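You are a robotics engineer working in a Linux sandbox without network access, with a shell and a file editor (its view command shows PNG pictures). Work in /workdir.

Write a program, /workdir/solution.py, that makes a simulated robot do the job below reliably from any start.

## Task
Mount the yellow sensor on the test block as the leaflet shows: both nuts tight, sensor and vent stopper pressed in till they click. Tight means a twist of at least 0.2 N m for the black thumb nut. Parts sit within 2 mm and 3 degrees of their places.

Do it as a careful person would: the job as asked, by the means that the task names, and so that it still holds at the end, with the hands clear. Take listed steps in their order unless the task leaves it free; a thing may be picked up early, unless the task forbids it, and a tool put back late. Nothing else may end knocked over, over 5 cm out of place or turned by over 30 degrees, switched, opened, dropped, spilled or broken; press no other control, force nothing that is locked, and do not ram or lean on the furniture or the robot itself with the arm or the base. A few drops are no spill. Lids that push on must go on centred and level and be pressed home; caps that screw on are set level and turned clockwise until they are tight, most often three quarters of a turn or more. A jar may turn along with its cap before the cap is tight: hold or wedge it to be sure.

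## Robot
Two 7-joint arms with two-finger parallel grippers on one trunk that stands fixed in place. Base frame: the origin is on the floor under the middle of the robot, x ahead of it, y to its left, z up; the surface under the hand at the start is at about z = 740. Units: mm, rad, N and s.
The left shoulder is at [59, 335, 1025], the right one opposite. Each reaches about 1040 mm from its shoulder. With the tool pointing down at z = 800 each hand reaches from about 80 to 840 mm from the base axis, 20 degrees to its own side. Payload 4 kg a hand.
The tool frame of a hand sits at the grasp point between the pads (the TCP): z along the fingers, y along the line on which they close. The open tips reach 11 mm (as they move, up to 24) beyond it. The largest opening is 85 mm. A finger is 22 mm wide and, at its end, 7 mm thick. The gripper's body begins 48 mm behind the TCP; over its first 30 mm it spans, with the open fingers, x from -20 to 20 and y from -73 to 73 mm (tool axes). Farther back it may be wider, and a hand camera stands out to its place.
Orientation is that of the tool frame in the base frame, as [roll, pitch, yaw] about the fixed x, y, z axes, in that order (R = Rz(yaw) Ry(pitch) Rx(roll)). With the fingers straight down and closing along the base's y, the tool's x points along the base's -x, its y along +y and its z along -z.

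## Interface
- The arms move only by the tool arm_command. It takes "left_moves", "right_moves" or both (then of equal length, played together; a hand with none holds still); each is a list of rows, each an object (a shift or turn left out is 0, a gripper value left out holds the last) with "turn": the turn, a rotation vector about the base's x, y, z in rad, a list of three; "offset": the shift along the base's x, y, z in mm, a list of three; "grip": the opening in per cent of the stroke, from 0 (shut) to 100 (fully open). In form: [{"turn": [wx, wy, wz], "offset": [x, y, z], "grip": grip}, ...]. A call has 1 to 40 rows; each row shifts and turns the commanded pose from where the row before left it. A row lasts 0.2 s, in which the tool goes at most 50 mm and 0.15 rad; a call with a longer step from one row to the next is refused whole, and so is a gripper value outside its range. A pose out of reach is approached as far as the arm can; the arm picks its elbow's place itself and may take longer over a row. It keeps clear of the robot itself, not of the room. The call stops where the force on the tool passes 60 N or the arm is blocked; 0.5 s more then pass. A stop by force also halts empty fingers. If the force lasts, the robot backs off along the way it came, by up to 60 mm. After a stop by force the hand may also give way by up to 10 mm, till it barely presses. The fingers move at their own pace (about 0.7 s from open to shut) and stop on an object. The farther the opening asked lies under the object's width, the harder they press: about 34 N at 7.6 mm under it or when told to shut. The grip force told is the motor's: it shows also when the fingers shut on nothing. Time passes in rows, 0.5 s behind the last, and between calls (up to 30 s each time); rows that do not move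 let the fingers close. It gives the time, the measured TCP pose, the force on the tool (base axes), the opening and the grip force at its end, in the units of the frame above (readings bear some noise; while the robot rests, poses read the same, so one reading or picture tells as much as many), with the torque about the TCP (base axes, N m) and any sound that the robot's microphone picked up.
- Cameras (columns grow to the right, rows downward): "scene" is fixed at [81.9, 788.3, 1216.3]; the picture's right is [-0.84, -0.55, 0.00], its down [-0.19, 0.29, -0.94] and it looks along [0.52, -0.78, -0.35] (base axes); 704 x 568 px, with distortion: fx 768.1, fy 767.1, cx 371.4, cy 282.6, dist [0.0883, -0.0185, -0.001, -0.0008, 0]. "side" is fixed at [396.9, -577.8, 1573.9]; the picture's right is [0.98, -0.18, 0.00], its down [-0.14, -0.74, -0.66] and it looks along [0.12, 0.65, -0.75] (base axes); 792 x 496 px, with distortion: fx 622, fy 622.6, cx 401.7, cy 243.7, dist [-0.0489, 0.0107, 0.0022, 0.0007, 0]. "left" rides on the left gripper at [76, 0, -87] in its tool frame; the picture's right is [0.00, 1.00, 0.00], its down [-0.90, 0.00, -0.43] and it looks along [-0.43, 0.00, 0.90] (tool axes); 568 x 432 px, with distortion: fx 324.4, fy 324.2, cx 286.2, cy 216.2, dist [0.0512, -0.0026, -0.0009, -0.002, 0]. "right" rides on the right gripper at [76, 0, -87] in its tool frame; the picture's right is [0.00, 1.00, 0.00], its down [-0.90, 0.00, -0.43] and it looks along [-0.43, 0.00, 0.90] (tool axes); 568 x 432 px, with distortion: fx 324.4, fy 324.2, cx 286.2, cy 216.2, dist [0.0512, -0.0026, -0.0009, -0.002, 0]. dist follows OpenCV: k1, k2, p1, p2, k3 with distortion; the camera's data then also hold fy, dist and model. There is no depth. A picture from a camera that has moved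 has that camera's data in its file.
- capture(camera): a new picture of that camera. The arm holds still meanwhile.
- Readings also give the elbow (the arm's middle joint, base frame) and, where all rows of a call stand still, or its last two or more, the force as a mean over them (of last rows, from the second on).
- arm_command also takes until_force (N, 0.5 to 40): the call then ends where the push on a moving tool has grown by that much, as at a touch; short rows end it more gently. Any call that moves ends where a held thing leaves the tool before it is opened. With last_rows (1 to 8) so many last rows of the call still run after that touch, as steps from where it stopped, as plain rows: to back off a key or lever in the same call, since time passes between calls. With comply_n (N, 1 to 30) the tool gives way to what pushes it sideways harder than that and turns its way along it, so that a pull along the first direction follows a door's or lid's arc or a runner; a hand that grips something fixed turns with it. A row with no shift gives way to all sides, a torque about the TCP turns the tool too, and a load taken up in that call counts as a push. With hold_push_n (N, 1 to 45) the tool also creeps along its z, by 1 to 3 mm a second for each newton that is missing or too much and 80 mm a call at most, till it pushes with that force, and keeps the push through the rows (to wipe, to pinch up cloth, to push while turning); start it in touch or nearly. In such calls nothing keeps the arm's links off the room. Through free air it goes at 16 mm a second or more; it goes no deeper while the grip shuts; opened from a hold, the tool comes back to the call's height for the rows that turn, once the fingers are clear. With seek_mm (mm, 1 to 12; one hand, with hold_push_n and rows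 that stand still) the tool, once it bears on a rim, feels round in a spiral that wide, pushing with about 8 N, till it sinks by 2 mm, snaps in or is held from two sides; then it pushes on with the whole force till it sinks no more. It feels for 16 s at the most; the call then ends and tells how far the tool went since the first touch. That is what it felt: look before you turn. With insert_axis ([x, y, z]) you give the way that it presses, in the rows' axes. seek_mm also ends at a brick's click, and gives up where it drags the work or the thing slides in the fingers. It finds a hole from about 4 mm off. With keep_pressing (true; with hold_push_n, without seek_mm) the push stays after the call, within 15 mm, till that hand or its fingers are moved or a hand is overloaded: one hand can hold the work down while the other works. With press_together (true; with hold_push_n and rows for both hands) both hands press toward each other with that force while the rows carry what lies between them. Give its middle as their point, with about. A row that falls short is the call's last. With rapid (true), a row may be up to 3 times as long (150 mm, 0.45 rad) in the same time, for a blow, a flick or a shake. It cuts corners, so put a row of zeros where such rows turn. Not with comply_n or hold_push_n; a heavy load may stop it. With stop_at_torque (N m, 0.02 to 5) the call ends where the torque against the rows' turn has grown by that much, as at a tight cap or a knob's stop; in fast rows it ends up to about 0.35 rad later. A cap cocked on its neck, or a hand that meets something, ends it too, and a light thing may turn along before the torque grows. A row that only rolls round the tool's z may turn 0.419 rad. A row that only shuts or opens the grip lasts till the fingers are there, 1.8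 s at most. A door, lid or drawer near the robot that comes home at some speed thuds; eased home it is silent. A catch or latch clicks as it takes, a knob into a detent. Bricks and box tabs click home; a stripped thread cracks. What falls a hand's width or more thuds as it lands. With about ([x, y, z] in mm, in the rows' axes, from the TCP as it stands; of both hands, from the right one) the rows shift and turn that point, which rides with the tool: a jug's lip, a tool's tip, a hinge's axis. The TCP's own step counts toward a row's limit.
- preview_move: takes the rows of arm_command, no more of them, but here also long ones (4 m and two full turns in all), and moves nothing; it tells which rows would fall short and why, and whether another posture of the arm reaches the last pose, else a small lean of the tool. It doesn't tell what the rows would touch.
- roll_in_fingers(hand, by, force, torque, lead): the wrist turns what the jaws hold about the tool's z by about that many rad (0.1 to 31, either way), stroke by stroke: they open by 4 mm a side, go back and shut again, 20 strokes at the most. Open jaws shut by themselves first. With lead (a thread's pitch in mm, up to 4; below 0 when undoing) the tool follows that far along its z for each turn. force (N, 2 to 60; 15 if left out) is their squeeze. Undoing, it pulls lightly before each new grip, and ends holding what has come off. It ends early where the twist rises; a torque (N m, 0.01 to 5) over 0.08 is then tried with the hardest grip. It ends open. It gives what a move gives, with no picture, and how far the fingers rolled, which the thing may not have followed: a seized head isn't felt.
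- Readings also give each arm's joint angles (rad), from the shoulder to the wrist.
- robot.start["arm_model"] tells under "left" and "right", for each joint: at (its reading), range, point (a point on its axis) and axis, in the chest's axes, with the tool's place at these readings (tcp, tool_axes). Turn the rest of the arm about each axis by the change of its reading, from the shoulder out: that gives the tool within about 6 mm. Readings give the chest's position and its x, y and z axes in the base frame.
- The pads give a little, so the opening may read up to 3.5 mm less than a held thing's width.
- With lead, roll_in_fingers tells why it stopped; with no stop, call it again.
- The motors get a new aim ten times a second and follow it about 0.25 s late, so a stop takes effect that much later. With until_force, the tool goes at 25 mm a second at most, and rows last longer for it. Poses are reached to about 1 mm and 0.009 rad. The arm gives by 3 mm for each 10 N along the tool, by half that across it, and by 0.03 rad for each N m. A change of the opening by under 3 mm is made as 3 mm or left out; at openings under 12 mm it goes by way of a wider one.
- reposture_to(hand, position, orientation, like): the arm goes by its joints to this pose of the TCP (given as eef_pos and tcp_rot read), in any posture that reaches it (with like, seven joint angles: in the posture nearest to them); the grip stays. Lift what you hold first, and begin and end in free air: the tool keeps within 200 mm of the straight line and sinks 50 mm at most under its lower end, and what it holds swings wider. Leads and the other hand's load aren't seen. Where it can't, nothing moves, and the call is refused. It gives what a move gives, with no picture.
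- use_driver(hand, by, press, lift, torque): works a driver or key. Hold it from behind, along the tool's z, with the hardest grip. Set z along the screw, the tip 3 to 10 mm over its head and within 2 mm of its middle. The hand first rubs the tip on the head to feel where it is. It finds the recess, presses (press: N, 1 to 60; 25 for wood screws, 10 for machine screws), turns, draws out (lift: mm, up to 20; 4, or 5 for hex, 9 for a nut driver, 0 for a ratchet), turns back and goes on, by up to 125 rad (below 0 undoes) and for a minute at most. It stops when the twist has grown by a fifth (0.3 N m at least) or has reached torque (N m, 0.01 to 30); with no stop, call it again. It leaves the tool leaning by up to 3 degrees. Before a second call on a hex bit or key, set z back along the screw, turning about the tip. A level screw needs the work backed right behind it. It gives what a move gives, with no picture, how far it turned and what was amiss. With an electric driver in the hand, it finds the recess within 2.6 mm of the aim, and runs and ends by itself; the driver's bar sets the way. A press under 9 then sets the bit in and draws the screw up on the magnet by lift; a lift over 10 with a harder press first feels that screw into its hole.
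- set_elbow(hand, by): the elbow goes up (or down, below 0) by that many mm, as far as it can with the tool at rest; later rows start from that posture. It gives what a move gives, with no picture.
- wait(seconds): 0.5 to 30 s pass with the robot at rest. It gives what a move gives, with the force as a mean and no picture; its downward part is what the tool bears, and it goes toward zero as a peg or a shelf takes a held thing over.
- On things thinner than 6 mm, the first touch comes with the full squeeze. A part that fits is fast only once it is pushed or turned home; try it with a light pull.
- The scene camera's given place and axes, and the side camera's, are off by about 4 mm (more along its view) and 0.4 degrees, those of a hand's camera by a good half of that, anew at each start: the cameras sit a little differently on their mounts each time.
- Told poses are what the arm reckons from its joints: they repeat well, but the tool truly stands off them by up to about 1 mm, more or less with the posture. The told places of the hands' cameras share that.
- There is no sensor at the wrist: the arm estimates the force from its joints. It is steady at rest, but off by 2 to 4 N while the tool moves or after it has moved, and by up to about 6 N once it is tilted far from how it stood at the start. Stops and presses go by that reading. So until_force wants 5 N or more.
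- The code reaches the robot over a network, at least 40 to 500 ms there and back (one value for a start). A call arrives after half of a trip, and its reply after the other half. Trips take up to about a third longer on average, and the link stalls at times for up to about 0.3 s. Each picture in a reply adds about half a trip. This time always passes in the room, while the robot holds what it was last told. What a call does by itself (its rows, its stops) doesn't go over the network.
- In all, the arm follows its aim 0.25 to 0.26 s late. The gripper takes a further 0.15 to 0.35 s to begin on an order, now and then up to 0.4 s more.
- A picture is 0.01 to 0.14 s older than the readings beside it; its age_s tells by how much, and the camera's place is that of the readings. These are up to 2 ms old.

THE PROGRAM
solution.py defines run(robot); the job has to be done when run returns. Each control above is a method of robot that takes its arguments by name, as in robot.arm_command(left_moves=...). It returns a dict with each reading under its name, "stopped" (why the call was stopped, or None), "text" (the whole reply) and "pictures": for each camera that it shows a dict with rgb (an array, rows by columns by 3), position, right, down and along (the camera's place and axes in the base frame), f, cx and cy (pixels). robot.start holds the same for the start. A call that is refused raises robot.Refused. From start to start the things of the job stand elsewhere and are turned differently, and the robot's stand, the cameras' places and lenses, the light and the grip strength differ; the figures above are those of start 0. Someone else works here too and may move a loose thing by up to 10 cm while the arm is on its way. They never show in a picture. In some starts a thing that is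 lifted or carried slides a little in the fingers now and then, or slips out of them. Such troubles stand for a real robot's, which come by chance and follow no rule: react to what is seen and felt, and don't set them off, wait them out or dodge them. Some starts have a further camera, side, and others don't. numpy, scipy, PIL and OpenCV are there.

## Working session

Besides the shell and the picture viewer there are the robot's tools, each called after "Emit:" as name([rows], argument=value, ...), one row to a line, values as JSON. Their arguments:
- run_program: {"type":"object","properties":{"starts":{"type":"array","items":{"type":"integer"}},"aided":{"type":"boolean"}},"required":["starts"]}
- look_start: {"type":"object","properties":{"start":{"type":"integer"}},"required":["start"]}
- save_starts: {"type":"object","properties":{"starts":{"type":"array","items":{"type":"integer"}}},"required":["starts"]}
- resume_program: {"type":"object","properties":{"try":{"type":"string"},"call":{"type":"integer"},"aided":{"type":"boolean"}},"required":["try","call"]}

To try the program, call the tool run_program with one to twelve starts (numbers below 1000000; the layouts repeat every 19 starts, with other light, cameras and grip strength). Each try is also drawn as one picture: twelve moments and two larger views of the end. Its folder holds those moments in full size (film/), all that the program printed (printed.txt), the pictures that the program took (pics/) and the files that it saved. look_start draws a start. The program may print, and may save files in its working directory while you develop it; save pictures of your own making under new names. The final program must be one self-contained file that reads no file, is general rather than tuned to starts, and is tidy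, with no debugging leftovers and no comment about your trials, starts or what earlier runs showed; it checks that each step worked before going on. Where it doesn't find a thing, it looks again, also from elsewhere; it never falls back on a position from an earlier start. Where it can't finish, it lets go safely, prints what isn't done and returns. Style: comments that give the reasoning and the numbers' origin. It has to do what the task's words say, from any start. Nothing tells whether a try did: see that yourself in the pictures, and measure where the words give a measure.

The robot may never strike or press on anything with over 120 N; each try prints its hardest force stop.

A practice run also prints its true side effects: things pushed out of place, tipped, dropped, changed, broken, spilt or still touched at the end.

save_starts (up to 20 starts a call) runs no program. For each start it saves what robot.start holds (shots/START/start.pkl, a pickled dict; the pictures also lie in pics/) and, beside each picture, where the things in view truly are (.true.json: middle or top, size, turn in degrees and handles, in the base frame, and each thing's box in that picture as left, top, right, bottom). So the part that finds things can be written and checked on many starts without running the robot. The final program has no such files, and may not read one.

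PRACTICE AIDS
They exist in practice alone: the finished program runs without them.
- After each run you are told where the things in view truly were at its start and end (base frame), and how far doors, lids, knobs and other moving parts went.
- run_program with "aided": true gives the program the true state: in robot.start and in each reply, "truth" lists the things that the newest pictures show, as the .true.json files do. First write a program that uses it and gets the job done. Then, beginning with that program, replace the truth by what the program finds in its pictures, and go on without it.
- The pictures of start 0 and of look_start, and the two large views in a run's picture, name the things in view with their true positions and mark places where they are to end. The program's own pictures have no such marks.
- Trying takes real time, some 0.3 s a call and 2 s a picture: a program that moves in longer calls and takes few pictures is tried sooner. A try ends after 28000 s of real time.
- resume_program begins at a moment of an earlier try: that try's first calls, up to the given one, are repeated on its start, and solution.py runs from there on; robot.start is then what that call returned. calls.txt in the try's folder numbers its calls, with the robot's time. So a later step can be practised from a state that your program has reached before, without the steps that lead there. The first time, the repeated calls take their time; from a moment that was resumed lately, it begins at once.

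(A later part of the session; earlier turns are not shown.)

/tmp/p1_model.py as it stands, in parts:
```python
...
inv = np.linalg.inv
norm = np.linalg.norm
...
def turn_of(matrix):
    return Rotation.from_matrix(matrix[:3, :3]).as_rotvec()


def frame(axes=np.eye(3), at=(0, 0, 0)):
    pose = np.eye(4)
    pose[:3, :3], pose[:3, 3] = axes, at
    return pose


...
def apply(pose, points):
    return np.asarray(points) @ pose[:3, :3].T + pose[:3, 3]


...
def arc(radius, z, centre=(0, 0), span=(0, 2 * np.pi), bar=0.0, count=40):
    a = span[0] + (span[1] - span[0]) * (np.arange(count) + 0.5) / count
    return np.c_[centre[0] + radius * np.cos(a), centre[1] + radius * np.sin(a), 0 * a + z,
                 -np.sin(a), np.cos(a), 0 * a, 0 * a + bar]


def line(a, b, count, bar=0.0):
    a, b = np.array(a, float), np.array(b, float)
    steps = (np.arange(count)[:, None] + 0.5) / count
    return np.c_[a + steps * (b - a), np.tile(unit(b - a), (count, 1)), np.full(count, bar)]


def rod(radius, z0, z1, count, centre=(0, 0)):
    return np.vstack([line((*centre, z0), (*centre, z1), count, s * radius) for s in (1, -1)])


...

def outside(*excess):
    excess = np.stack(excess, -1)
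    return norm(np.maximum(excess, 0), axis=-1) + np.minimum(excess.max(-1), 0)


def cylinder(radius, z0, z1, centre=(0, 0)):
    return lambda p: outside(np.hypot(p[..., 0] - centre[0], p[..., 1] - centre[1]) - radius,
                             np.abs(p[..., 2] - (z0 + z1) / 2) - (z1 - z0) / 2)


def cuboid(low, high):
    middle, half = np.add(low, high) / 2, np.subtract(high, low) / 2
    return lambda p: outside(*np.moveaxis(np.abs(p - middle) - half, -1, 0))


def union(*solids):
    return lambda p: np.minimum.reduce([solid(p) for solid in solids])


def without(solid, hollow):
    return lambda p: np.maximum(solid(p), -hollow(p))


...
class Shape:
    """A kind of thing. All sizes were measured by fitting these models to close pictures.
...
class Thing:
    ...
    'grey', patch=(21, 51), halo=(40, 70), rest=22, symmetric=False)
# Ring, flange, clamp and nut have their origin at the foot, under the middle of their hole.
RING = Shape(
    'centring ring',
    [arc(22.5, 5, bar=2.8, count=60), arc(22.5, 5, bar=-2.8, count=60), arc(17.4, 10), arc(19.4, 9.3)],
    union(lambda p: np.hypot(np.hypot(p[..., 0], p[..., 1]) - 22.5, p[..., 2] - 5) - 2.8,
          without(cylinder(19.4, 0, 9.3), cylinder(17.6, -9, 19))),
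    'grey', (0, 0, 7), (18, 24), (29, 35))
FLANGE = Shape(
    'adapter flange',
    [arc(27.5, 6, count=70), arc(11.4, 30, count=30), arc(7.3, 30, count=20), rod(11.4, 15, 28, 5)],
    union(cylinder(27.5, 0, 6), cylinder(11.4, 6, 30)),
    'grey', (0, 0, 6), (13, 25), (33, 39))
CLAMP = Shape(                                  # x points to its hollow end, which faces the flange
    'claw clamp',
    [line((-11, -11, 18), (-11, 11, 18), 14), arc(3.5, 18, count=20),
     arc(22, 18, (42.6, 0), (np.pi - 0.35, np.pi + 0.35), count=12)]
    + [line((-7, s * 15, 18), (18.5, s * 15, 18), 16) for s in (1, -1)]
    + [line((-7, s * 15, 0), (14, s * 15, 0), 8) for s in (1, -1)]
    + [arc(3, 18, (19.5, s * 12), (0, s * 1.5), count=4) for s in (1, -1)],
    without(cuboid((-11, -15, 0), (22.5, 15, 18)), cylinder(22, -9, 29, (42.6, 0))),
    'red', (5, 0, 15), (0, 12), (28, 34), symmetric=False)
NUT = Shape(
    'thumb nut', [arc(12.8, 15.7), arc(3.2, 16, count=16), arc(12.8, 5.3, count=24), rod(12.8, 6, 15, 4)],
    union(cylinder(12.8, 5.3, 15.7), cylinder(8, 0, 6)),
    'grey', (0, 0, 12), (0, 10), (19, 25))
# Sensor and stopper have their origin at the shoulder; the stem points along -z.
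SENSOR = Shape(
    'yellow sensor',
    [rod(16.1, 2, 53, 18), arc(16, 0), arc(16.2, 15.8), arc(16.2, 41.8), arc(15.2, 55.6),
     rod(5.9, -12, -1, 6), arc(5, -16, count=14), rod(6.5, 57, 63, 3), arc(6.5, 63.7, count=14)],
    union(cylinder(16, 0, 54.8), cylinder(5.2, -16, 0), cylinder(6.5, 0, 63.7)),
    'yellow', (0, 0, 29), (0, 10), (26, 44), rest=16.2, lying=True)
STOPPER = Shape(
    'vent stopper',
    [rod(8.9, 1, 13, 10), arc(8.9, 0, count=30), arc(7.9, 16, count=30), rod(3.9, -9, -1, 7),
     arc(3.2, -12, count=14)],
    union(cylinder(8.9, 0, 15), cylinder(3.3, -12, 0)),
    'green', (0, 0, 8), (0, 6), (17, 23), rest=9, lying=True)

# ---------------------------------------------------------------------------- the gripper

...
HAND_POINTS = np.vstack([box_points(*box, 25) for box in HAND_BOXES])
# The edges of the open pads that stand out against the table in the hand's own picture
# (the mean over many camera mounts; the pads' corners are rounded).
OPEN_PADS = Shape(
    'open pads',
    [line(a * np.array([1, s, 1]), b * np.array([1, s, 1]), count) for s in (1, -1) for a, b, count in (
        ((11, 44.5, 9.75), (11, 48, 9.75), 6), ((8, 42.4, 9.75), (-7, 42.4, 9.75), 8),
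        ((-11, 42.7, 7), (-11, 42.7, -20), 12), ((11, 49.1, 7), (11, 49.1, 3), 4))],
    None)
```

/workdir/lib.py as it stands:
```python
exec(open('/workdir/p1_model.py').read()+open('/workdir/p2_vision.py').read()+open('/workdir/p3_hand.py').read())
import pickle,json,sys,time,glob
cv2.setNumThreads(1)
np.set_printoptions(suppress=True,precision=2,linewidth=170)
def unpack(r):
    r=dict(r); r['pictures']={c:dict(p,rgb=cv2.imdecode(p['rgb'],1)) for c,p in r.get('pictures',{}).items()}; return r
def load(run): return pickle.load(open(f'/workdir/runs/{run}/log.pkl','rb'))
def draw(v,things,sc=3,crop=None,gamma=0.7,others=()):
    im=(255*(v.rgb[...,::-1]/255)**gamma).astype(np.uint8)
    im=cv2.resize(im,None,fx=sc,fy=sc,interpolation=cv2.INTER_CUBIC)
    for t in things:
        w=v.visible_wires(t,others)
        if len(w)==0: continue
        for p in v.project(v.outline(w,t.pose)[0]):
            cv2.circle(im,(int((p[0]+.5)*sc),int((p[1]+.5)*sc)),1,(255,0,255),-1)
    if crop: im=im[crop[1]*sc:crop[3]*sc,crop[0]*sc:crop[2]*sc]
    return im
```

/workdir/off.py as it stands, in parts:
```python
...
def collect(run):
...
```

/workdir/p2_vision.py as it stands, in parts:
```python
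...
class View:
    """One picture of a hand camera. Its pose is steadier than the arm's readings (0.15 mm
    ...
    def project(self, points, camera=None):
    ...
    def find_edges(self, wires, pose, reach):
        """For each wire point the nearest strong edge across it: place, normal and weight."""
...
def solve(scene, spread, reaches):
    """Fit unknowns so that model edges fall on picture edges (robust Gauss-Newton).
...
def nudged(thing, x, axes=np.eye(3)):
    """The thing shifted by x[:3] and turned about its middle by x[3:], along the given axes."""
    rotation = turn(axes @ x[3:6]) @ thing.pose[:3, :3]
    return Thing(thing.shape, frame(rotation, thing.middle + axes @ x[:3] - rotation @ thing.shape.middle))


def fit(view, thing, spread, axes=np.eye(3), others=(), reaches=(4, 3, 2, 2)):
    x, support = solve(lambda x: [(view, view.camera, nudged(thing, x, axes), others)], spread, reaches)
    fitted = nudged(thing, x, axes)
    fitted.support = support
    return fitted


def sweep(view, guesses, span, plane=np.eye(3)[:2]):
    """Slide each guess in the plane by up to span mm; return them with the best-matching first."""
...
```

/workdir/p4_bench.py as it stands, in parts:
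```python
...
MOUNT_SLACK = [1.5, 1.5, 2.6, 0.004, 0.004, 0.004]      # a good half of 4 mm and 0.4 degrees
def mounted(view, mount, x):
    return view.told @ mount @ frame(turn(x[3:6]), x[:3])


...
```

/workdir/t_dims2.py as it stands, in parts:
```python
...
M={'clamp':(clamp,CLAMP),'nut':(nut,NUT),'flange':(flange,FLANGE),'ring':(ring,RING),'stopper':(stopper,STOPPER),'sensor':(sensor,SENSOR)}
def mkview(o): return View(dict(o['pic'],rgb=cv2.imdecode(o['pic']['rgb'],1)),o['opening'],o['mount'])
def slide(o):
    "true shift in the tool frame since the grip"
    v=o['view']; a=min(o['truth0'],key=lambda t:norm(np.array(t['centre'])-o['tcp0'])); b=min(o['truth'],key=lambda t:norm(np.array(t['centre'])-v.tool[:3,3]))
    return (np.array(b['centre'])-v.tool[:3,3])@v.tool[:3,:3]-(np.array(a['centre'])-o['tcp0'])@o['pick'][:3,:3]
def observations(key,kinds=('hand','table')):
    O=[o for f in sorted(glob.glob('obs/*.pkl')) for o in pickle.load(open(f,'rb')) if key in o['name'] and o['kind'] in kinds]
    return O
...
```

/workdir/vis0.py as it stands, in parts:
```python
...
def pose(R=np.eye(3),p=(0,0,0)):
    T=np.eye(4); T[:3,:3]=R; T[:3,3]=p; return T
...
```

```bash
cd /workdir && python3 - <<'E'
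s=open('p1_model.py').read()
a=s.index('# Ring, flange, clamp and nut have'); b=s.index('# ---------------------------------------------------------------------------- the gripper')
s=s[:a]+'''# Ring, flange, clamp and nut have their origin at the foot, under the middle of their hole.
RING = Shape(
    'centring ring',
    [arc(22.25, 5, bar=s * 2.85, count=60) for s in (1, -1)]
    + [arc(radius, z) for radius, z in ((17.35, 0), (17.35, 10), (19.9, 0.8), (19.9, 9.2))],
    union(lambda p: np.hypot(np.hypot(p[..., 0], p[..., 1]) - 22.25, p[..., 2] - 5) - 2.75,
          without(cylinder(19.4, 0.8, 9.2), cylinder(17.8, -9, 19))),
    'grey', (0, 0, 7), (18, 24), (29, 35))
FLANGE = Shape(
    'adapter flange',
    [arc(27.5, 6, count=70), arc(27.5, 0, count=50), arc(20.3, 0),
     arc(11.1, 30, count=30), arc(7.3, 30, count=20), rod(11.6, 13, 28, 6)],
    union(cylinder(27.4, 0, 6), cylinder(11.1, 6, 29.8)),
    'grey', (0, 0, 6), (13, 25), (33, 39))
CLAMP = Shape(                                  # x points to its hollow end, which faces the flange
    'claw clamp',
    [wire for z in (0, 18.2) for wire in (line((-11, -10.5, z), (-11, 10.5, z), 12), arc(3.45, z, count=18))]
    + [arc(radius, z, (42.55, 0), (np.pi - half, np.pi + half), count=12)
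       for radius, z, half in ((22, 18.2, 0.35), (22, 10.5, 0.35), (28.45, 0, 0.5))]
    + [wire for s in (1, -1) for wire in (
        *[line((-6.5, s * 15, z), (18, s * 15, z), 12) for z in (0, 18.2)],
        *[arc(4.2, z, (-6.8, s * 10.8), (s * np.pi / 2, s * np.pi), count=3) for z in (0, 18.2)],
        *[arc(4.2, z, (18.7, s * 10.8), (0, s * 1.5), count=4) for z in (10.5, 18.2)],
        rod(4.2, 1, 17, 8, (-6.8, s * 10.8)), rod(4.2, 11.5, 17, 3, (18.7, s * 10.8)),
        line((18.3, s * 15, 1), (18.3, s * 15, 9.5), 5))],
    without(cuboid((-11, -15, 0), (22.9, 15, 18.2), 4.2),
            union(cylinder(22, -9, 29, (42.55, 0)), cylinder(28.45, -9, 10.5, (42.55, 0)))),
    'red', (5, 0, 15), (0, 12), (28, 34), symmetric=False)
NUT = Shape(
    'thumb nut',
    [arc(12.6, 15.9), arc(3.3, 15.9, count=16), arc(12.6, 5.1, count=32), rod(13.1, 6, 15, 5),
     arc(6.9, 0, count=24), arc(3.7, 0, count=14), rod(6.9, 1, 4, 2)],
    union(cylinder(12.5, 5.3, 15.8), cylinder(6.8, 0, 6)),
    'grey', (0, 0, 12), (0, 10), (19, 25))
# Sensor and stopper have their origin at the shoulder; the stem points along -z.
SENSOR = Shape(
    'yellow sensor',
    [rod(16.05, 2, 53, 18), arc(15.9, 0), arc(16.2, 15.85), arc(16.2, 42.05), arc(15.2, 55.55),
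     rod(6, -12, -1, 6), arc(5, -16, count=14), rod(6.3, 57, 63, 3), arc(6.3, 63.8, count=14)],
    union(cylinder(15.9, 0, 54.6), cylinder(5, -16, 0), cylinder(6.3, 0, 63.7)),
    'yellow', (0, 0, 29), (0, 10), (26, 44), rest=16.2, lying=True)
STOPPER = Shape(
    'vent stopper',
    [rod(9, 1, 13, 10), arc(9, 0, count=30), arc(8, 15.9, count=30), rod(3.95, -9, -1, 7),
     arc(3, -12.1, count=14)],
    union(cylinder(8.9, 0, 14.7), cylinder(3.2, -11.8, 0)),
    'green', (0, 0, 8), (0, 6), (17, 23), rest=9, lying=True)

'''+s[b:]
a=s.index('def cuboid('); b=s.index('def union(')
s=s[:a]+'''def cuboid(low, high, corner=0.0):
    """A box whose upright edges are rounded by that radius."""
    def distance(points):
        x, y, z = np.moveaxis(np.abs(points - np.add(low, high) / 2) - np.subtract(high, low) / 2, -1, 0)
        return outside(outside(x + corner, y + corner) - corner, z)
    return distance


'''+s[b:]
a=s.index('def outside('); b=s.index('def cylinder(')
s=s[:a]+'''def outside(a, b):
    """The distance from the corner where a and b, the distances beyond two faces, are both 0."""
    return np.hypot(np.maximum(a, 0), np.maximum(b, 0)) + np.minimum(np.maximum(a, b), 0)


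'''+s[b:]
open('p1_model.py','w').write(s)
E
cat > t_hand.py <<'E'
from t_dims2 import *
def est(v,held):
    axes=v.tool[:3,:3]
    f0=fit(v,held,[1.5,.3,.6,.003,.003,.003],axes,(),(5,3,2,2))
    g=sweep(v,[nudged(held,np.r_[0,0,0,0,a,0],axes) for a in np.arange(-3,4)*.1],8,axes.T[[0,2]])
    f1=max((fit(v,x,[2,.3,2,.003,.04,.003],axes,(),(4,3,2,2)) for x in g[:3]+[f0]),key=lambda t:t.support)
    g=sweep(v,[held],8,axes.T[[0,2]])
    f2=max((fit(v,x,[2,.3,2,.003,.003,.003],axes,(),(4,3,2,2)) for x in g[:3]+[f0]),key=lambda t:t.support)
    return f0,f2,f1
for key in sys.argv[1:]:
    sh=M[key][1]; R=[]
    for o in observations(key,('hand',)):
        if not o['first']: continue
        v=o['view']=mkview(o); held=Thing(sh,v.tool@o['held']); axes=v.tool[:3,:3]
        F=est(v,held); sl=slide(o)
        d=[np.r_[((f.middle-held.middle)@axes)[[0,2]],np.degrees(turn_of(f.pose@inv(held.pose))@axes[:,1]),f.support] for f in F]
        if norm(sl)>2.2: print(key,'SLID',o['run'],o['n'],sl.round(1),min(o['truth'],key=lambda t:norm(np.array(t['centre'])-v.tool[:3,3]))['tilt'],*d)
        else: R.append(np.r_[d[0][3],d[1][:2]-d[0][:2],d[1][3]-d[0][3],d[2][:3]-d[0][:3],d[2][3]-d[0][3]])
    R=np.array(R); print(key,len(R),'[s0, dx dz ds | dx dz pitch ds]\n  mean',R.mean(0),'\n  sd  ',R.std(0),'\n  min ',R.min(0),'\n  max ',R.max(0))
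E
(python3 t_hand.py clamp flange sensor > /tmp/o1) & python3 t_hand.py ring nut stopper; wait; cat /tmp/o1
```

```text
ring SLID 015_start1 39 [ 0.3 -0.9  3.4] 1 [1.06 0.19 0.03 0.38] [ 0.54  3.36 -0.03  0.71] [ 0.36  3.62 -0.63  0.71]
ring 13 [s0, dx dz ds | dx dz pitch ds]
  mean [ 0.68 -0.03  0.04  0.   -0.19  0.26 -0.43  0.01] 
  sd   [0.03 0.08 0.11 0.   0.18 0.25 0.39 0.01] 
  min  [ 0.62 -0.23 -0.13 -0.   -0.57 -0.16 -1.29 -0.  ] 
  max  [0.71 0.08 0.32 0.01 0.11 0.82 0.23 0.03]
nut 15 [s0, dx dz ds | dx dz pitch ds]
  mean [ 0.63 -0.31  0.45  0.01 -0.25  0.35  0.32  0.02] 
  sd   [0.08 0.29 0.43 0.02 0.29 0.43 0.37 0.02] 
  min  [ 0.52 -0.9  -0.22  0.   -0.88 -0.25 -0.38  0.  ] 
  max  [0.8  0.15 1.32 0.06 0.16 1.29 0.81 0.06]
stopper 7 [s0, dx dz ds | dx dz pitch ds]
  mean [ 0.86  0.35 -0.52  0.02  0.46 -0.64 -0.03  0.04] 
  sd   [0.05 0.28 0.44 0.02 0.28 0.5  0.76 0.04] 
  min  [ 0.77 -0.02 -1.43  0.    0.13 -1.45 -1.14  0.01] 
  max  [ 0.91  0.94  0.06  0.05  0.94 -0.15  1.43  0.11]
clamp SLID 016_start10 91 [-2.8 -2.6  0.9] 2 [ 1.35  0.23 -0.01  0.62] [0.4  1.95 0.05 0.73] [0.42 1.74 1.36 0.8 ]
clamp SLID 016_start4 93 [ 2.7 -0.7  0.9] 0 [-0.33  0.25  0.05  0.84] [-0.52  0.53  0.09  0.86] [-0.49  0.47  0.53  0.86]
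clamp SLID 016_start8 70 [-2.1  1.7  3.1] 0 [0.23 1.17 0.04 0.55] [-1.23  3.71  0.07  0.86] [-0.76  3.    1.32  0.82]
clamp 23 [s0, dx dz ds | dx dz pitch ds]
  mean [ 0.8  -0.15  0.23  0.01 -0.11  0.16  0.06  0.03] 
  sd   [0.09 0.31 0.49 0.04 0.31 0.43 1.47 0.06] 
  min  [ 0.47 -1.42 -0.17 -0.   -1.13 -0.55 -5.92 -0.01] 
  max  [0.94 0.12 2.3  0.18 0.39 1.42 2.43 0.28]
flange 10 [s0, dx dz ds | dx dz pitch ds]
  mean [ 0.78 -0.04  0.08  0.   -0.04  0.15  0.19  0.01] 
  sd   [0.06 0.05 0.1  0.   0.06 0.24 0.39 0.01] 
  min  [ 0.67 -0.13 -0.11  0.   -0.13 -0.18 -0.4   0.  ] 
  max  [0.85 0.05 0.24 0.01 0.06 0.51 0.75 0.03]
sensor 7 [s0, dx dz ds | dx dz pitch ds]
  mean [ 0.75 -0.03  0.03  0.   -0.05  0.05 -0.04  0.01] 
  sd   [0.05 0.05 0.06 0.   0.05 0.06 0.07 0.01] 
  min  [ 0.65 -0.09 -0.07  0.   -0.13 -0.06 -0.15 -0.  ] 
  max  [0.82 0.05 0.14 0.01 0.04 0.15 0.1  0.02]
```

```bash
cd /workdir && cat > t5.py <<'E'
import sys; sys.argv=sys.argv[:1]
from t_hand import *
ims=[]
for o in observations('clamp',('hand',)):
    if not o['first']: continue
    v=o['view']=mkview(o); held=Thing(CLAMP,v.tool@o['held']); F=est(v,held)
    if F[2].support-F[0].support>.07:
        print(o['run'],o['n'],slide(o).round(1),[np.r_[((f.middle-held.middle)@v.tool[:3,:3]),np.degrees(turn_of(f.pose@inv(held.pose))@v.tool[:3,1]),f.support] for f in F])
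        ims.append(np.vstack([draw(v,[f],3,(220,215,350,385)) for f in (F[0],F[2])]))
cv2.imwrite('v/a.png',np.hstack(ims))
E
python3 t5.py; grep calib runs/016_start10/trace.txt
```

```text
016_start10 91 [-2.8 -2.6  0.9] [array([ 1.35,  0.4 ,  0.23, -0.01,  0.62]), array([0.4 , 0.51, 1.95, 0.05, 0.73]), array([0.42, 0.55, 1.74, 1.36, 0.8 ])]
016_start12 78 [-0.5 -0.7  0.7] [array([-0.83, -0.23,  0.47,  0.02,  0.47]), array([-2.25, -0.3 ,  2.77,  0.06,  0.65]), array([-1.18, -0.34,  1.48,  2.45,  0.75])]
016_start12 101 [-1.4 -0.6  0.5] [array([-1.03, -0.09,  0.35,  0.  ,  0.74]), array([-1.32, -0.15,  0.71,  0.  ,  0.75]), array([-1.45, -0.12,  0.57,  1.66,  0.81])]
016_start6 104 [0.5 0.5 0.1] [array([ 0.19, -0.04,  0.1 , -0.  ,  0.78]), array([ 0.16, -0.05,  0.14, -0.01,  0.78]), array([-0.94, -0.04,  1.52, -5.92,  0.9 ])]
016_start8 70 [-2.1  1.7  3.1] [array([0.23, 0.  , 1.17, 0.04, 0.55]), array([-1.23,  0.04,  3.71,  0.07,  0.86]), array([-0.76,  0.04,  3.  ,  1.32,  0.82])]
[22] right calibrated 0.8516499647869398 [ 0.2   0.99 -2.46] [-1.9  -1.52  0.16] block [579.41  14.71 774.69]
[31] left calibrated 0.6930699740708162 [-0.9   0.34  5.71] [-2.79 -0.88  5.63] block [578.41  13.76 773.31]
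```

View /workdir/v/a.png

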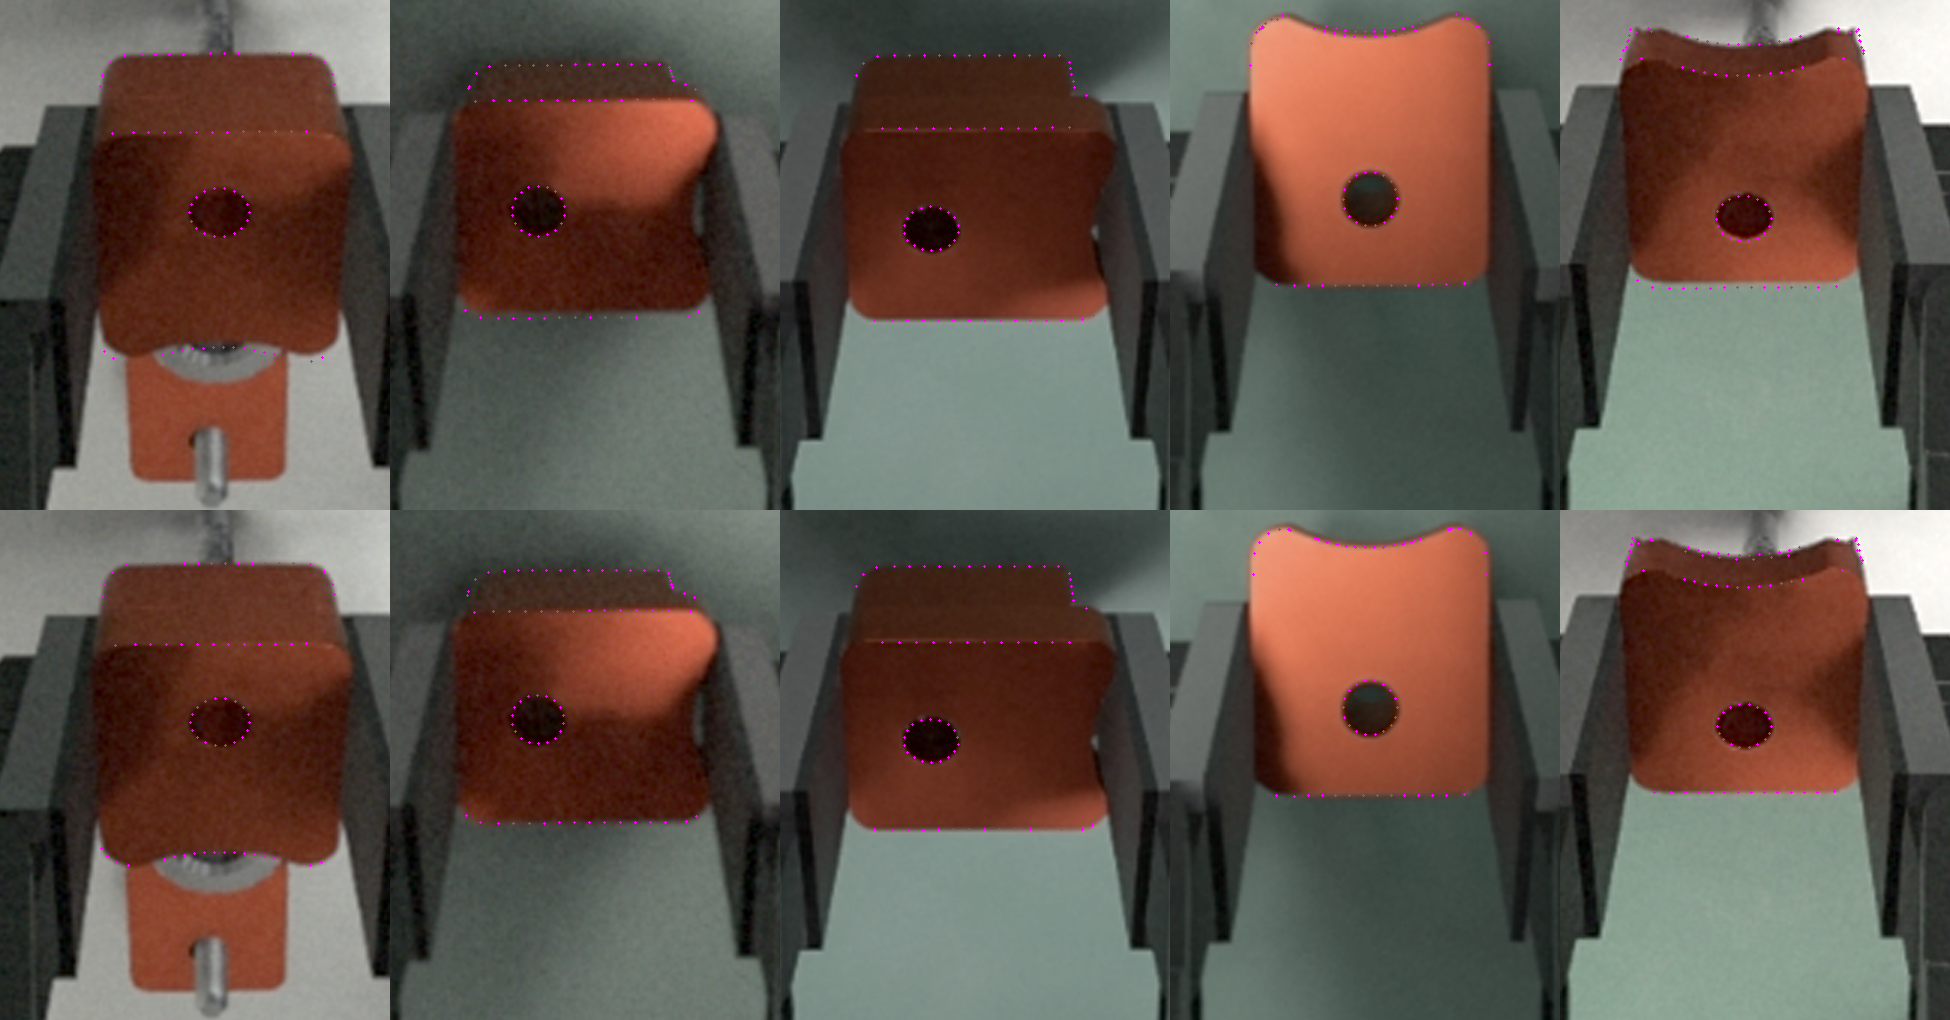

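```bash
cd /workdir && cat > t_cal.py <<'E'
exec(open('lib.py').read()); exec(open('p4_bench.py').read())
import os,re
for run in sys.argv[1:]:
    L=load(run); caps=[(n,k['camera']) for n,(name,k,r) in enumerate(L) if name=='capture'][:14]
    if len(caps)<14: continue
    for h in ('left','right'):
        V=[View(unpack(L[n][2])['pictures'][h],L[n-1][2][h+'_width'],np.eye(4)) for n,c in caps if c==h]
        out=[]
        for vs in (V[:3],V[3:],V):
            res=[]
            for z0 in (0,-4,4):
                m0=frame(at=(0,0,z0))
                x,s=solve(lambda x:[(v,mounted(v,m0,x),Thing(OPEN_PADS,v.tool),()) for v in vs],MOUNT_SLACK,(12,8,4,2))
                res.append((s,x[:3]+(0,0,z0)))
            b=max(res,key=lambda r:r[0])
            out.append(f'{res[0][0]:.2f}{res[0][1].round(1)}'+(f'*{b[0]:.2f}{b[1].round(1)}' if norm(b[1]-res[0][1])>.7 else ''))
        print(run[4:],h[0],' | '.join(out))
E
(python3 t_cal.py 015_start0 015_start1 015_start2 016_start3 016_start4 016_start5 016_start6 >/tmp/o1) & python3 t_cal.py 016_start7 016_start8 016_start9 016_start10 016_start11 016_start12; wait; cat /tmp/o1; grep -h calib runs/016_start{9,10}/trace.txt
```

```text
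start7 l 0.80[ 1.  -2.8 -0.9] | 0.81[ 0.9 -2.8 -0.9] | 0.80[ 1.  -2.8 -0.9]
start7 r 0.71[-0.6 -2.8  0.4] | 0.80[-0.6 -1.7 -2.2] | 0.80[-0.7 -1.7 -2.2]
start8 l 0.78[-0.7 -0.3 -3.5] | 0.76[-0.6 -0.3 -3.4] | 0.77[-0.6 -0.3 -3.4]
start8 r 0.78[1.7 1.9 0.2] | 0.74[1.8 1.9 0.2] | 0.76[1.7 1.8 0.2]
start9 l 0.69[ 0.7 -2.3  0.9] | 0.70[ 0.7 -2.3  0.9]*0.78[ 0.7 -1.1 -1.7] | 0.71[ 0.7 -2.4  1. ]*0.71[-0.3 -1.8 -0.3]
start9 r 0.71[-1.9 -0.9  0.8] | 0.75[-2.6 -0.3 -0.5] | 0.71[-1.6 -1.   0.8]*0.76[-2.6 -0.4 -0.5]
start10 l 0.47[-0.5 -1.8 -0. ]*0.77[-2.2  0.2  5.1] | 0.63[-1.5 -0.3  6.3]*0.78[-2.2  0.2  5. ] | 0.54[-2.1 -1.   4.5]*0.77[-2.2  0.3  5. ]
start10 r 0.71[ 1.9 -3.5  1.4]*0.77[ 1.9 -2.3 -1.2] | 0.78[ 2.  -2.4 -1.1] | 0.77[ 2.  -2.5 -1.1]
start11 l 0.71[ 1.3  1.2 -4.8] | 0.72[ 1.2  1.1 -4.8] | 0.71[ 1.2  1.1 -4.8]
start11 r 0.79[1.7 0.9 5.5] | 0.77[1.7 0.9 5.6] | 0.78[1.7 0.9 5.5]
start12 l 0.70[ 0.4 -1.6 -0.7] | 0.71[ 0.4 -1.7 -0.6] | 0.71[ 0.5 -1.7 -0.6]
start12 r 0.69[ 0.  -2.5 -3. ] | 0.77[ 0.6 -1.9 -4.4] | 0.76[ 0.6 -2.  -4.4]
start0 l 0.78[-0.3  1.3  4.2] | 0.76[-0.3  1.3  4.2] | 0.77[-0.2  1.3  4.2]
start0 r 0.68[-0.8  2.2  2.6]*0.69[-0.2  1.5  3.9] | 0.78[-0.1  2.8  1.1] | 0.77[-0.2  2.7  1.2]
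start1 l 0.78[-0.5  1.5  2.8] | 0.78[-0.4  1.5  2.8] | 0.78[-0.5  1.5  2.8]
start1 r 0.69[-0.9 -2.8 -0.6] | 0.76[-0.8 -1.7 -3.2] | 0.76[-0.9 -1.7 -3.2]
start2 l 0.77[-0.2  0.3  0.7] | 0.70[-0.8 -0.3  2.1] | 0.76[-0.2  0.3  0.7]
start2 r 0.76[-0.4 -0.2  1.3] | 0.77[-0.4 -0.2  1.3] | 0.77[-0.5 -0.3  1.4]
start3 l 0.79[-0.7  1.1  1.2] | 0.78[-0.8  1.   1.2] | 0.79[-0.9  1.   1.2]
start3 r 0.66[0.4 1.1 0.3]*0.71[ 1.   1.7 -0.9] | 0.66[0.4 1.2 0.2]*0.70[ 1.1  1.8 -0.9] | 0.71[ 1.4  1.7 -0.9]*0.77[ 0.5  2.3 -2.3]
start4 l 0.72[2.6 0.6 0.3] | 0.72[2.6 0.5 0.3] | 0.73[2.3 0.4 0.3]
start4 r 0.74[-2.9 -0.3  1.3] | 0.74[-2.9 -0.3  1.3] | 0.74[-3.  -0.3  1.3]
start5 l 0.77[ 1.8 -0.2 -4.4] | 0.79[ 1.8 -0.2 -4.3] | 0.78[ 1.8 -0.2 -4.4]
start5 r 0.78[ 1.1 -0.2 -0.5] | 0.76[ 1.2 -0.2 -0.4] | 0.77[ 1.1 -0.3 -0.4]
start6 l 0.71[ 0.4 -1.5  1.4]*0.78[-0.3 -1.   0. ] | 0.78[-0.3 -1.   0.1] | 0.67[-0.1 -1.2  0.3]
start6 r 0.63[-0.3  1.  -0.6] | 0.77[-0.2  1.1 -0.8] | 0.76[-0.2  1.2 -0.8]
[22] right calibrated 0.8211185380162317 [ 0.9  -0.45  0.03] [-4.83 -6.24  2.82] block [579.89  16.11 773.51]
[31] left calibrated 0.8481628852638639 [ 0.06  1.06 -2.51] [-1.47 -0.63 -0.19] block [579.98  15.46 774.08]
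[22] right calibrated 0.8516499647869398 [ 0.2   0.99 -2.46] [-1.9  -1.52  0.16] block [579.41  14.71 774.69]
[31] left calibrated 0.6930699740708162 [-0.9   0.34  5.71] [-2.79 -0.88  5.63] block [578.41  13.76 773.31]
```

```bash
cd /workdir && cat > t_cal2.py <<'E'
exec(open('lib.py').read()); exec(open('p4_bench.py').read())
ims=[]
for run,h,ms in (('016_start7','right',((-.6,-2.8,.4),(-.6,-1.7,-2.2))),('016_start11','left',((1.2,1.1,-4.8),))):
    L=load(run); caps=[(n,k['camera']) for n,(name,k,r) in enumerate(L) if name=='capture'][:14]
    V=[View(unpack(L[n][2])['pictures'][h],L[n-1][2][h+'_width'],np.eye(4)) for n,c in caps if c==h]
    v=V[1]; print([L[n-1][2][h+'_width'] for n,c in caps if c==h])
    for m in ms:
        v.camera=v.told@frame(at=m)
        t=Thing(OPEN_PADS,v.tool)
        ims.append(np.vstack([draw(v,[t],5,(70,245,190,375),.5),draw(v,[t],5,(382,245,502,375),.5)]))
cv2.imwrite('v/a.png',np.hstack(ims))
E
python3 t_cal2.py
```

```text
[85.1, 85.1, 85.1, 85.1, 85.1, 85.1, 85.1]
[85.2, 85.2, 85.2, 85.2, 85.2, 85.2, 85.2]
```

View /workdir/v/a.png

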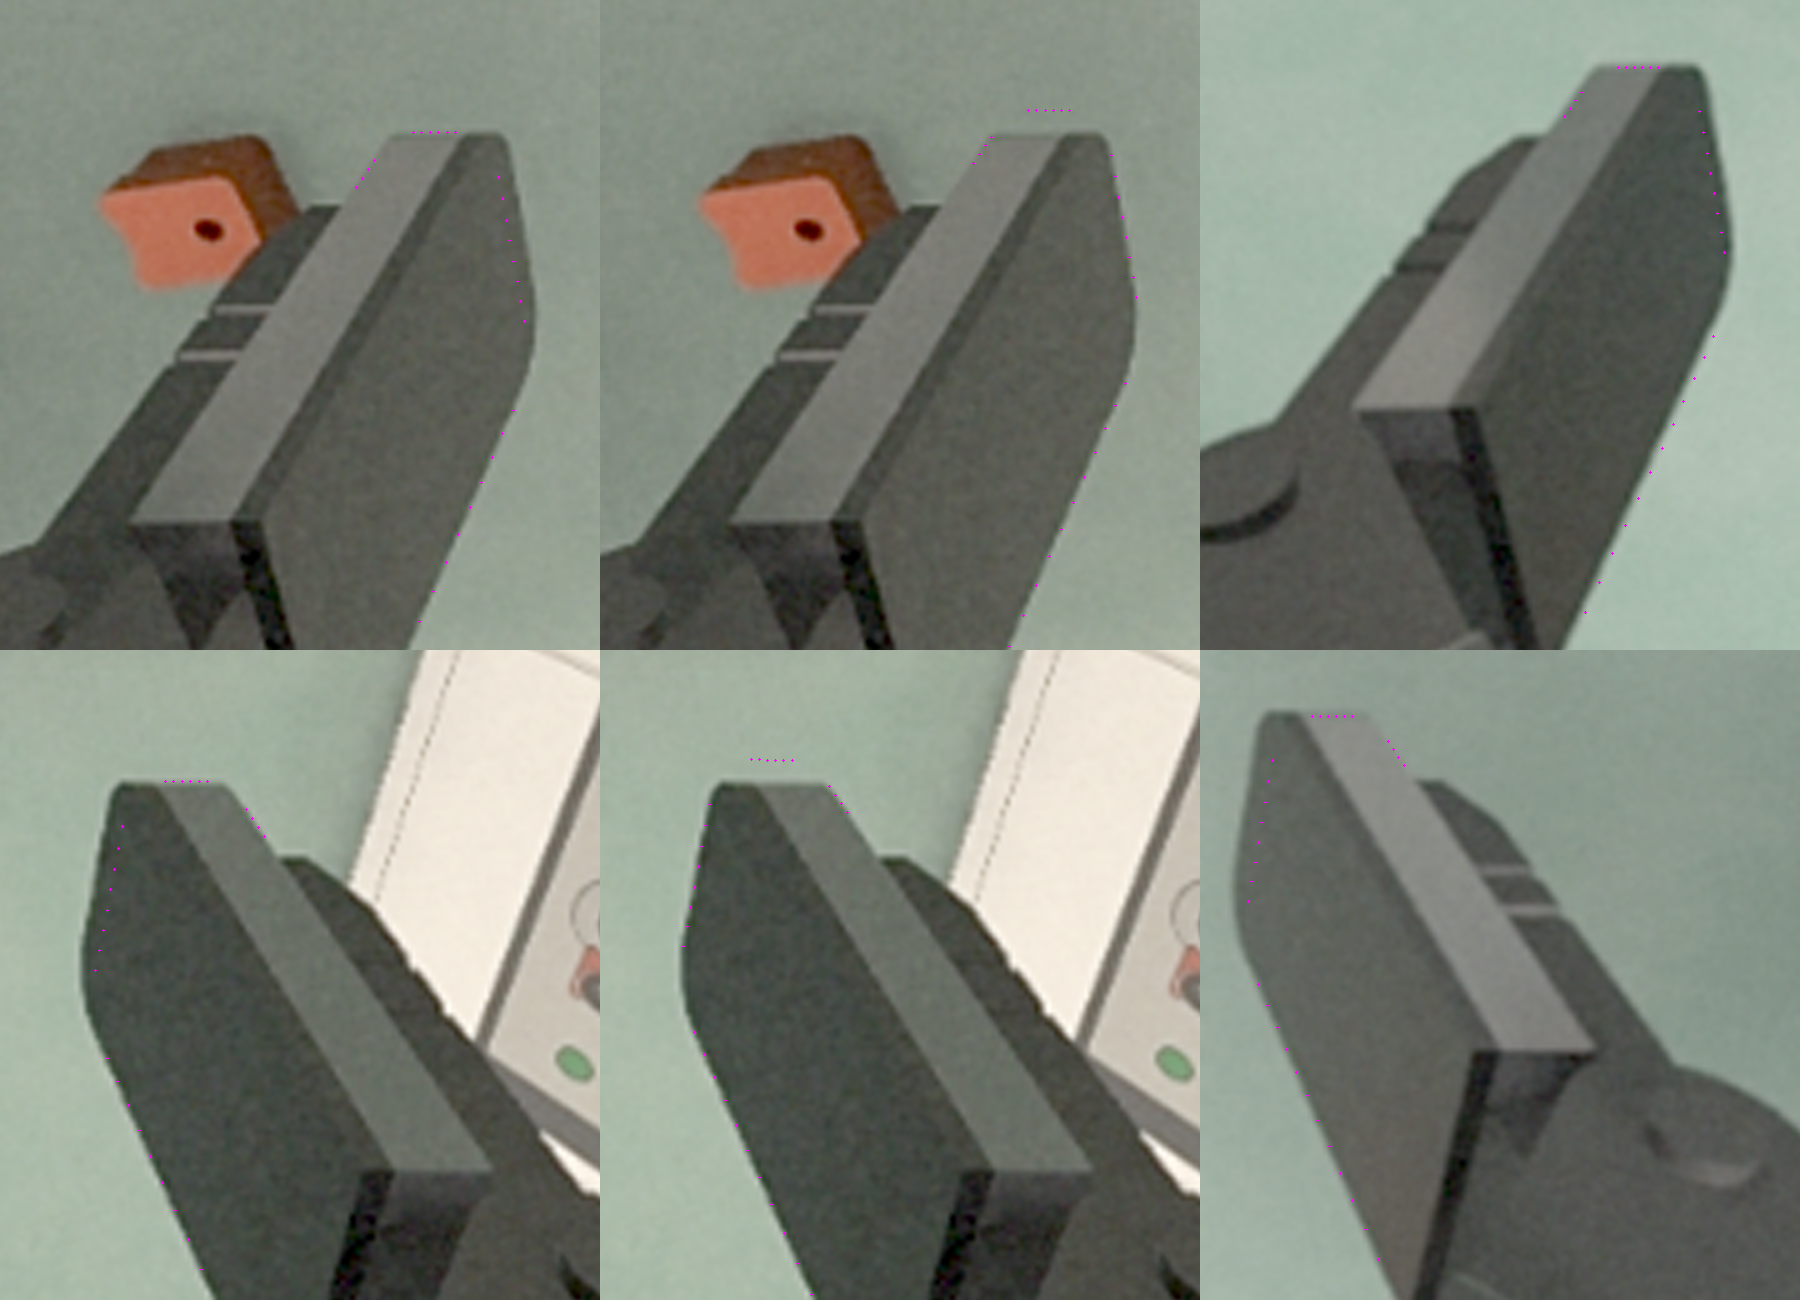

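```bash
cd /workdir && cat > t_cal3.py <<'E'
exec(open('lib.py').read()); exec(open('p4_bench.py').read())
RUNS=['015_start0','015_start1','015_start2']+[f'016_start{k}' for k in range(3,13)]
def views(run,h):
    L=load(run); caps=[(n,k['camera']) for n,(name,k,r) in enumerate(L) if name=='capture'][:14]
    return [View(unpack(L[n][2])['pictures'][h],L[n-1][2][h+'_width'],np.eye(4)) for n,c in caps if c==h]
def pads(tip=9.75,inn=42.4,far=42.7,out=49.1,rub=43.9,back=-27.5,xf=-11,tip2=9.75,out2=49.1,x=11):
    return Shape('p',[line(a*np.array([1,s,1]),b*np.array([1,s,1]),n) for s in (1,-1) for a,b,n in (
        ((11,44.5,tip),(11,48,tip),8),((8,inn,tip2),(-7,inn,tip2),10),((xf,far,7),(xf,far,-20),12),((11,out,7),(11,out2,-25),12),
        ((11,rub,6),(11,rub,-25),12),((11,44.6,back),(11,48.3,back),8))],None)
if __name__=='__main__':
  import inspect
  p0=np.array(pads.__defaults__,float); names=list(inspect.signature(pads).parameters)
  obs=[]
  for run in RUNS:
    for h in ('left','right'):
        V=views(run,h)[1:6:2]; res=[]
        for m in ((0,0,0),(0,0,-4),(0,0,4),(0,2,0),(0,-2,0)):
            m0=frame(at=m); x,s=solve(lambda x:[(v,mounted(v,m0,x),Thing(OPEN_PADS,v.tool),()) for v in V],MOUNT_SLACK,(12,8,4,2)); res.append((s,np.r_[x[:3]+m,x[3:]]))
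        s,x=max(res,key=lambda r:r[0])
        if s>.755:
            for v in V: v.rgb=v.colours=None
            obs.append((V,x))
  print(len(obs)); p=p0.copy(); X=np.array([o[1] for o in obs]); sp=np.array(MOUNT_SLACK)
  for reach in (4,3,2,2,1.5,1.5):
    A=np.eye(len(p))/.5**2; g=(p-p0)/.5**2; back=[]; sup=[]; S=[pads(*p)]+[pads(*(p+1e-3*e)) for e in np.eye(len(p))]; per=[]
    for (V,_),x in zip(obs,X):
        m=[];Jp=[];Jx=[];w=[]
        for v in V:
            v.camera=mounted(v,np.eye(4),x); px,nr,tr=v.find_edges(S[0].wires,v.tool,reach)
            f=lambda s,xx:((v.project(apply(v.tool,s.wires[:,:3]),mounted(v,np.eye(4),xx))-px)*nr).sum(1)
            mm=f(S[0],x); m.append(mm); w.append(tr/(1+(mm/.6)**2)); per.append(tr*np.exp(-.5*(mm/.8)**2))
            Jp.append(np.array([(f(s,x)-mm)/1e-3 for s in S[1:]]).T); Jx.append(np.array([(f(S[0],x+1e-3*sp*e)-mm)/1e-3 for e in np.eye(6)]).T)
        m,w,Jp,Jx=map(np.concatenate,(m,w,Jp,Jx)); w=w/10
        B=inv(Jx.T@(Jx*w[:,None])+np.eye(6)); C=Jp.T@(Jx*w[:,None]); gx=Jx.T@(w*m)+x/sp
        A+=Jp.T@(Jp*w[:,None])-C@B@C.T; g+=Jp.T@(w*m)-C@B@gx; back.append((B,C,gx))
    dp=-np.linalg.solve(A,g); p=p+dp
    for k,b in enumerate(back): X[k]+=-(b[0]@(b[2]+b[1].T@dp))*sp
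  print(' '.join(f'{n}={a:.2f}' for n,a in zip(names,p)),np.mean(per)); per=np.mean(per,0)
  print([round(a.mean(),2) for a in np.split(per,np.cumsum([8,10,12,12,12,8]*2)[:-1])])
  print('mount mean',X.mean(0)*[1,1,1,1e3,1e3,1e3],'sd',X.std(0)*[1,1,1,1e3,1e3,1e3])
E
python3 t_cal3.py
```

```text
17
tip=9.72 inn=42.40 far=42.61 out=49.00 rub=44.01 back=-27.32 xf=-11.02 tip2=9.73 out2=49.11 x=11.00 0.8302517515244973
[np.float64(0.08), np.float64(0.95), np.float64(0.97), np.float64(0.9), np.float64(0.96), np.float64(0.89), np.float64(0.08), np.float64(0.96), np.float64(0.97), np.float64(0.9), np.float64(0.96), np.float64(0.94)]
mount mean [ 0.23  0.14 -0.04 -0.09  0.62  0.26] sd [1.14 1.49 2.63 0.94 1.06 1.55]
```

```bash
cd /workdir && sed -i 's/def pads(tip=9.75/def pads(tip=7.7/' t_cal3.py && python3 t_cal3.py
```

```text
17
tip=7.02 inn=42.32 far=42.67 out=49.12 rub=44.11 back=-26.96 xf=-10.99 tip2=9.78 out2=49.22 x=11.00 0.9375812299362968
[np.float64(0.86), np.float64(0.96), np.float64(0.97), np.float64(0.92), np.float64(0.96), np.float64(0.89), np.float64(0.87), np.float64(0.96), np.float64(0.97), np.float64(0.93), np.float64(0.96), np.float64(0.93)]
mount mean [ 0.23 -0.07  0.09  0.15  0.61  0.28] sd [1.14 1.5  2.64 0.95 1.05 1.58]
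```

```bash
cd /workdir && python3 - <<'E'
s=open('p1_model.py').read()
a=s.index("# The edges of the open pads")
s=s[:a]+'''# The edges of the open pads in the hand's own picture (the mean over many camera mounts).
OPEN_PADS = Shape(
    'open pads',
    [line(a * np.array([1, s, 1]), b * np.array([1, s, 1]), count) for s in (1, -1) for a, b, count in (
        ((11, 44.5, 7), (11, 48, 7), 8), ((8, 42.35, 9.8), (-7, 42.35, 9.8), 10),
        ((-11, 42.65, 7), (-11, 42.65, -20), 12), ((11, 49.15, 5), (11, 49.2, -25), 12),
        ((11, 44.1, 5), (11, 44.1, -25), 12), ((11, 44.6, -27), (11, 48.3, -27), 8))],
    None)
'''
open('p1_model.py','w').write(s)
E
grep -E "lowered|sits|clamp" runs/016_start7/trace.txt | grep -v refit | sed -n 3,12p | cut -c1-150; grep -E "lowered|sits|clamp" runs/016_start6/trace.txt | grep -v refit | sed -n 3,14p | cut -c1-150
cat > x_rim.py <<'E'
import numpy as np
def run(robot):
    s=robot.start
    h=min(('left','right'),key=lambda h:s[h+'_eef_pos'][2])
    T=lambda r,n:[t for t in r.get('truth',[]) if n in t['name']]
    r=robot.arm_command(**{h+'_moves':[{'offset':[0,0,3]}]})
    p0=np.array(r[h+'_eef_pos']); f=np.array(T(r,'flange')[0]['centre'])
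    out=np.array([0,np.sign(p0[1]-f[1]),0]); lat=np.array([1,0,0])
    for o,l in ((1.2,0),(0,0),(2.5,0),(1.2,1.2),(1.2,-1.2),(-1,0),(1.2,0)):
        g=p0+o*out+l*lat
        r=robot.arm_command(**{h+'_moves':[{'offset':(g-np.array(r[h+'_eef_pos'])).tolist()}]})
        a=np.array(r[h+'_eef_pos']); fa=r[h+'_contact_force']
        r=robot.arm_command(**{h+'_moves':[{'offset':[0,0,-1.5]}]*7},until_force=6)
        c=max(T(r,'clamp'),key=lambda t:t['centre'][2]); F=T(r,'flange')[0]
        print(o,l,(a-p0).round(1),fa,'->',(np.array(r[h+'_eef_pos'])-p0).round(1),bool(r['stopped']),c['centre'],c['yaw'],c['tilt'],F['centre'],F['tilt'])
        r=robot.arm_command(**{h+'_moves':[{'offset':[0,0,p0[2]-r[h+'_eef_pos'][2]]}]})
E
cp x_rim.py solution.py
```

```text
[56]   lowered [ 0.45 -0.52 -0.03] [ 2.5 -0.9  2.5]
[60]   sits 0.76 [ 0.74  0.16 -0.12] [0.15 0.05 0.  ] (581,-120,793 y-69 t0)
[63] claw clamp left 0.14 [ 430.96 -178.16  755.75] 0.95 stage None [634.48   1.03   1.09]
[71]   lowered [-0.04  0.43  8.83] [0.5 0.5 1.1]
[76]   sits 0.96 [-0.36 -0.54 -0.14] [ 0.06 -0.17  0.51] (579,-83,783 y90 t0) (378,-332,749 y10 t0)
[79] claw clamp right 2.4 [ 379.16 -331.29  755.45] 0.93 stage [410. -40.] [409.71   0.72   0.09]
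[91] claw clamp right 0.26 [410.49 -40.06 755.45] 0.95 stage None [464.98   0.6   -0.17]
[99]   lowered [ 0.19  0.13 10.98] [ 0.2 -0.2  1.1]
[104]   sits 0.96 [-0.82  0.33 -0.01] [0.07 0.26 0.27] (579,-83,783 y90 t0) (580,-156,783 y-90 t0)
[118]   lowered [-1.07  0.42 -2.05] [-0.4 -0.4  1.1]
[64]   lowered [ 0.14  0.38 -0.68] [-1.3 -0.3  2.6]
[68]   sits 0.8 [-0.21 -0.43 -0.11] [ 0.06 -0.12  0.  ] (630,-20,793 y-90 t0)
[71] claw clamp right 2.32 [735.17 -82.57 755.59] 0.95 stage [470. -40.] [663.64   0.96  -2.17]
[83] claw clamp right 0.23 [468.81 -39.88 755.59] 0.96 stage None [510.14   0.71  -0.1 ]
[91]   lowered [ 0.01  0.43 10.82] [ 0.9 -0.4  0.9]
[96]   sits 0.95 [ 0.42 -0.27 -0.39] [0.01 0.32 0.18] (630,16,783 y90 t0) (766,-157,749 y-99 t0)
[98] claw clamp right 2.61 [ 765.32 -158.78  755.59] 0.89 stage [ 530. -320.] [689.92   1.15   1.51]
[110] claw clamp right 0.31 [ 529.41 -319.43  755.59] 0.96 stage None [473.93   0.62   1.54]
[118]   lowered [0.4  0.46 8.77] [ 1.  -0.7  0.7]
[123]   sits 0.95 [-0.56  0.53 -0.53] [-0.21 -0.3  -0.13] (630,16,783 y90 t0) (629,-56,783 y-90 t0)
[137]   lowered [ 1.1  -0.07 -1.88] [2.3 0.5 1.5]
[149]   sits 0.77 [-0.13  0.   -0.58] [-0.36 -0.61  0.  ] (511,-179,748 y112 t0) (630,22,800 y98 t0)
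```

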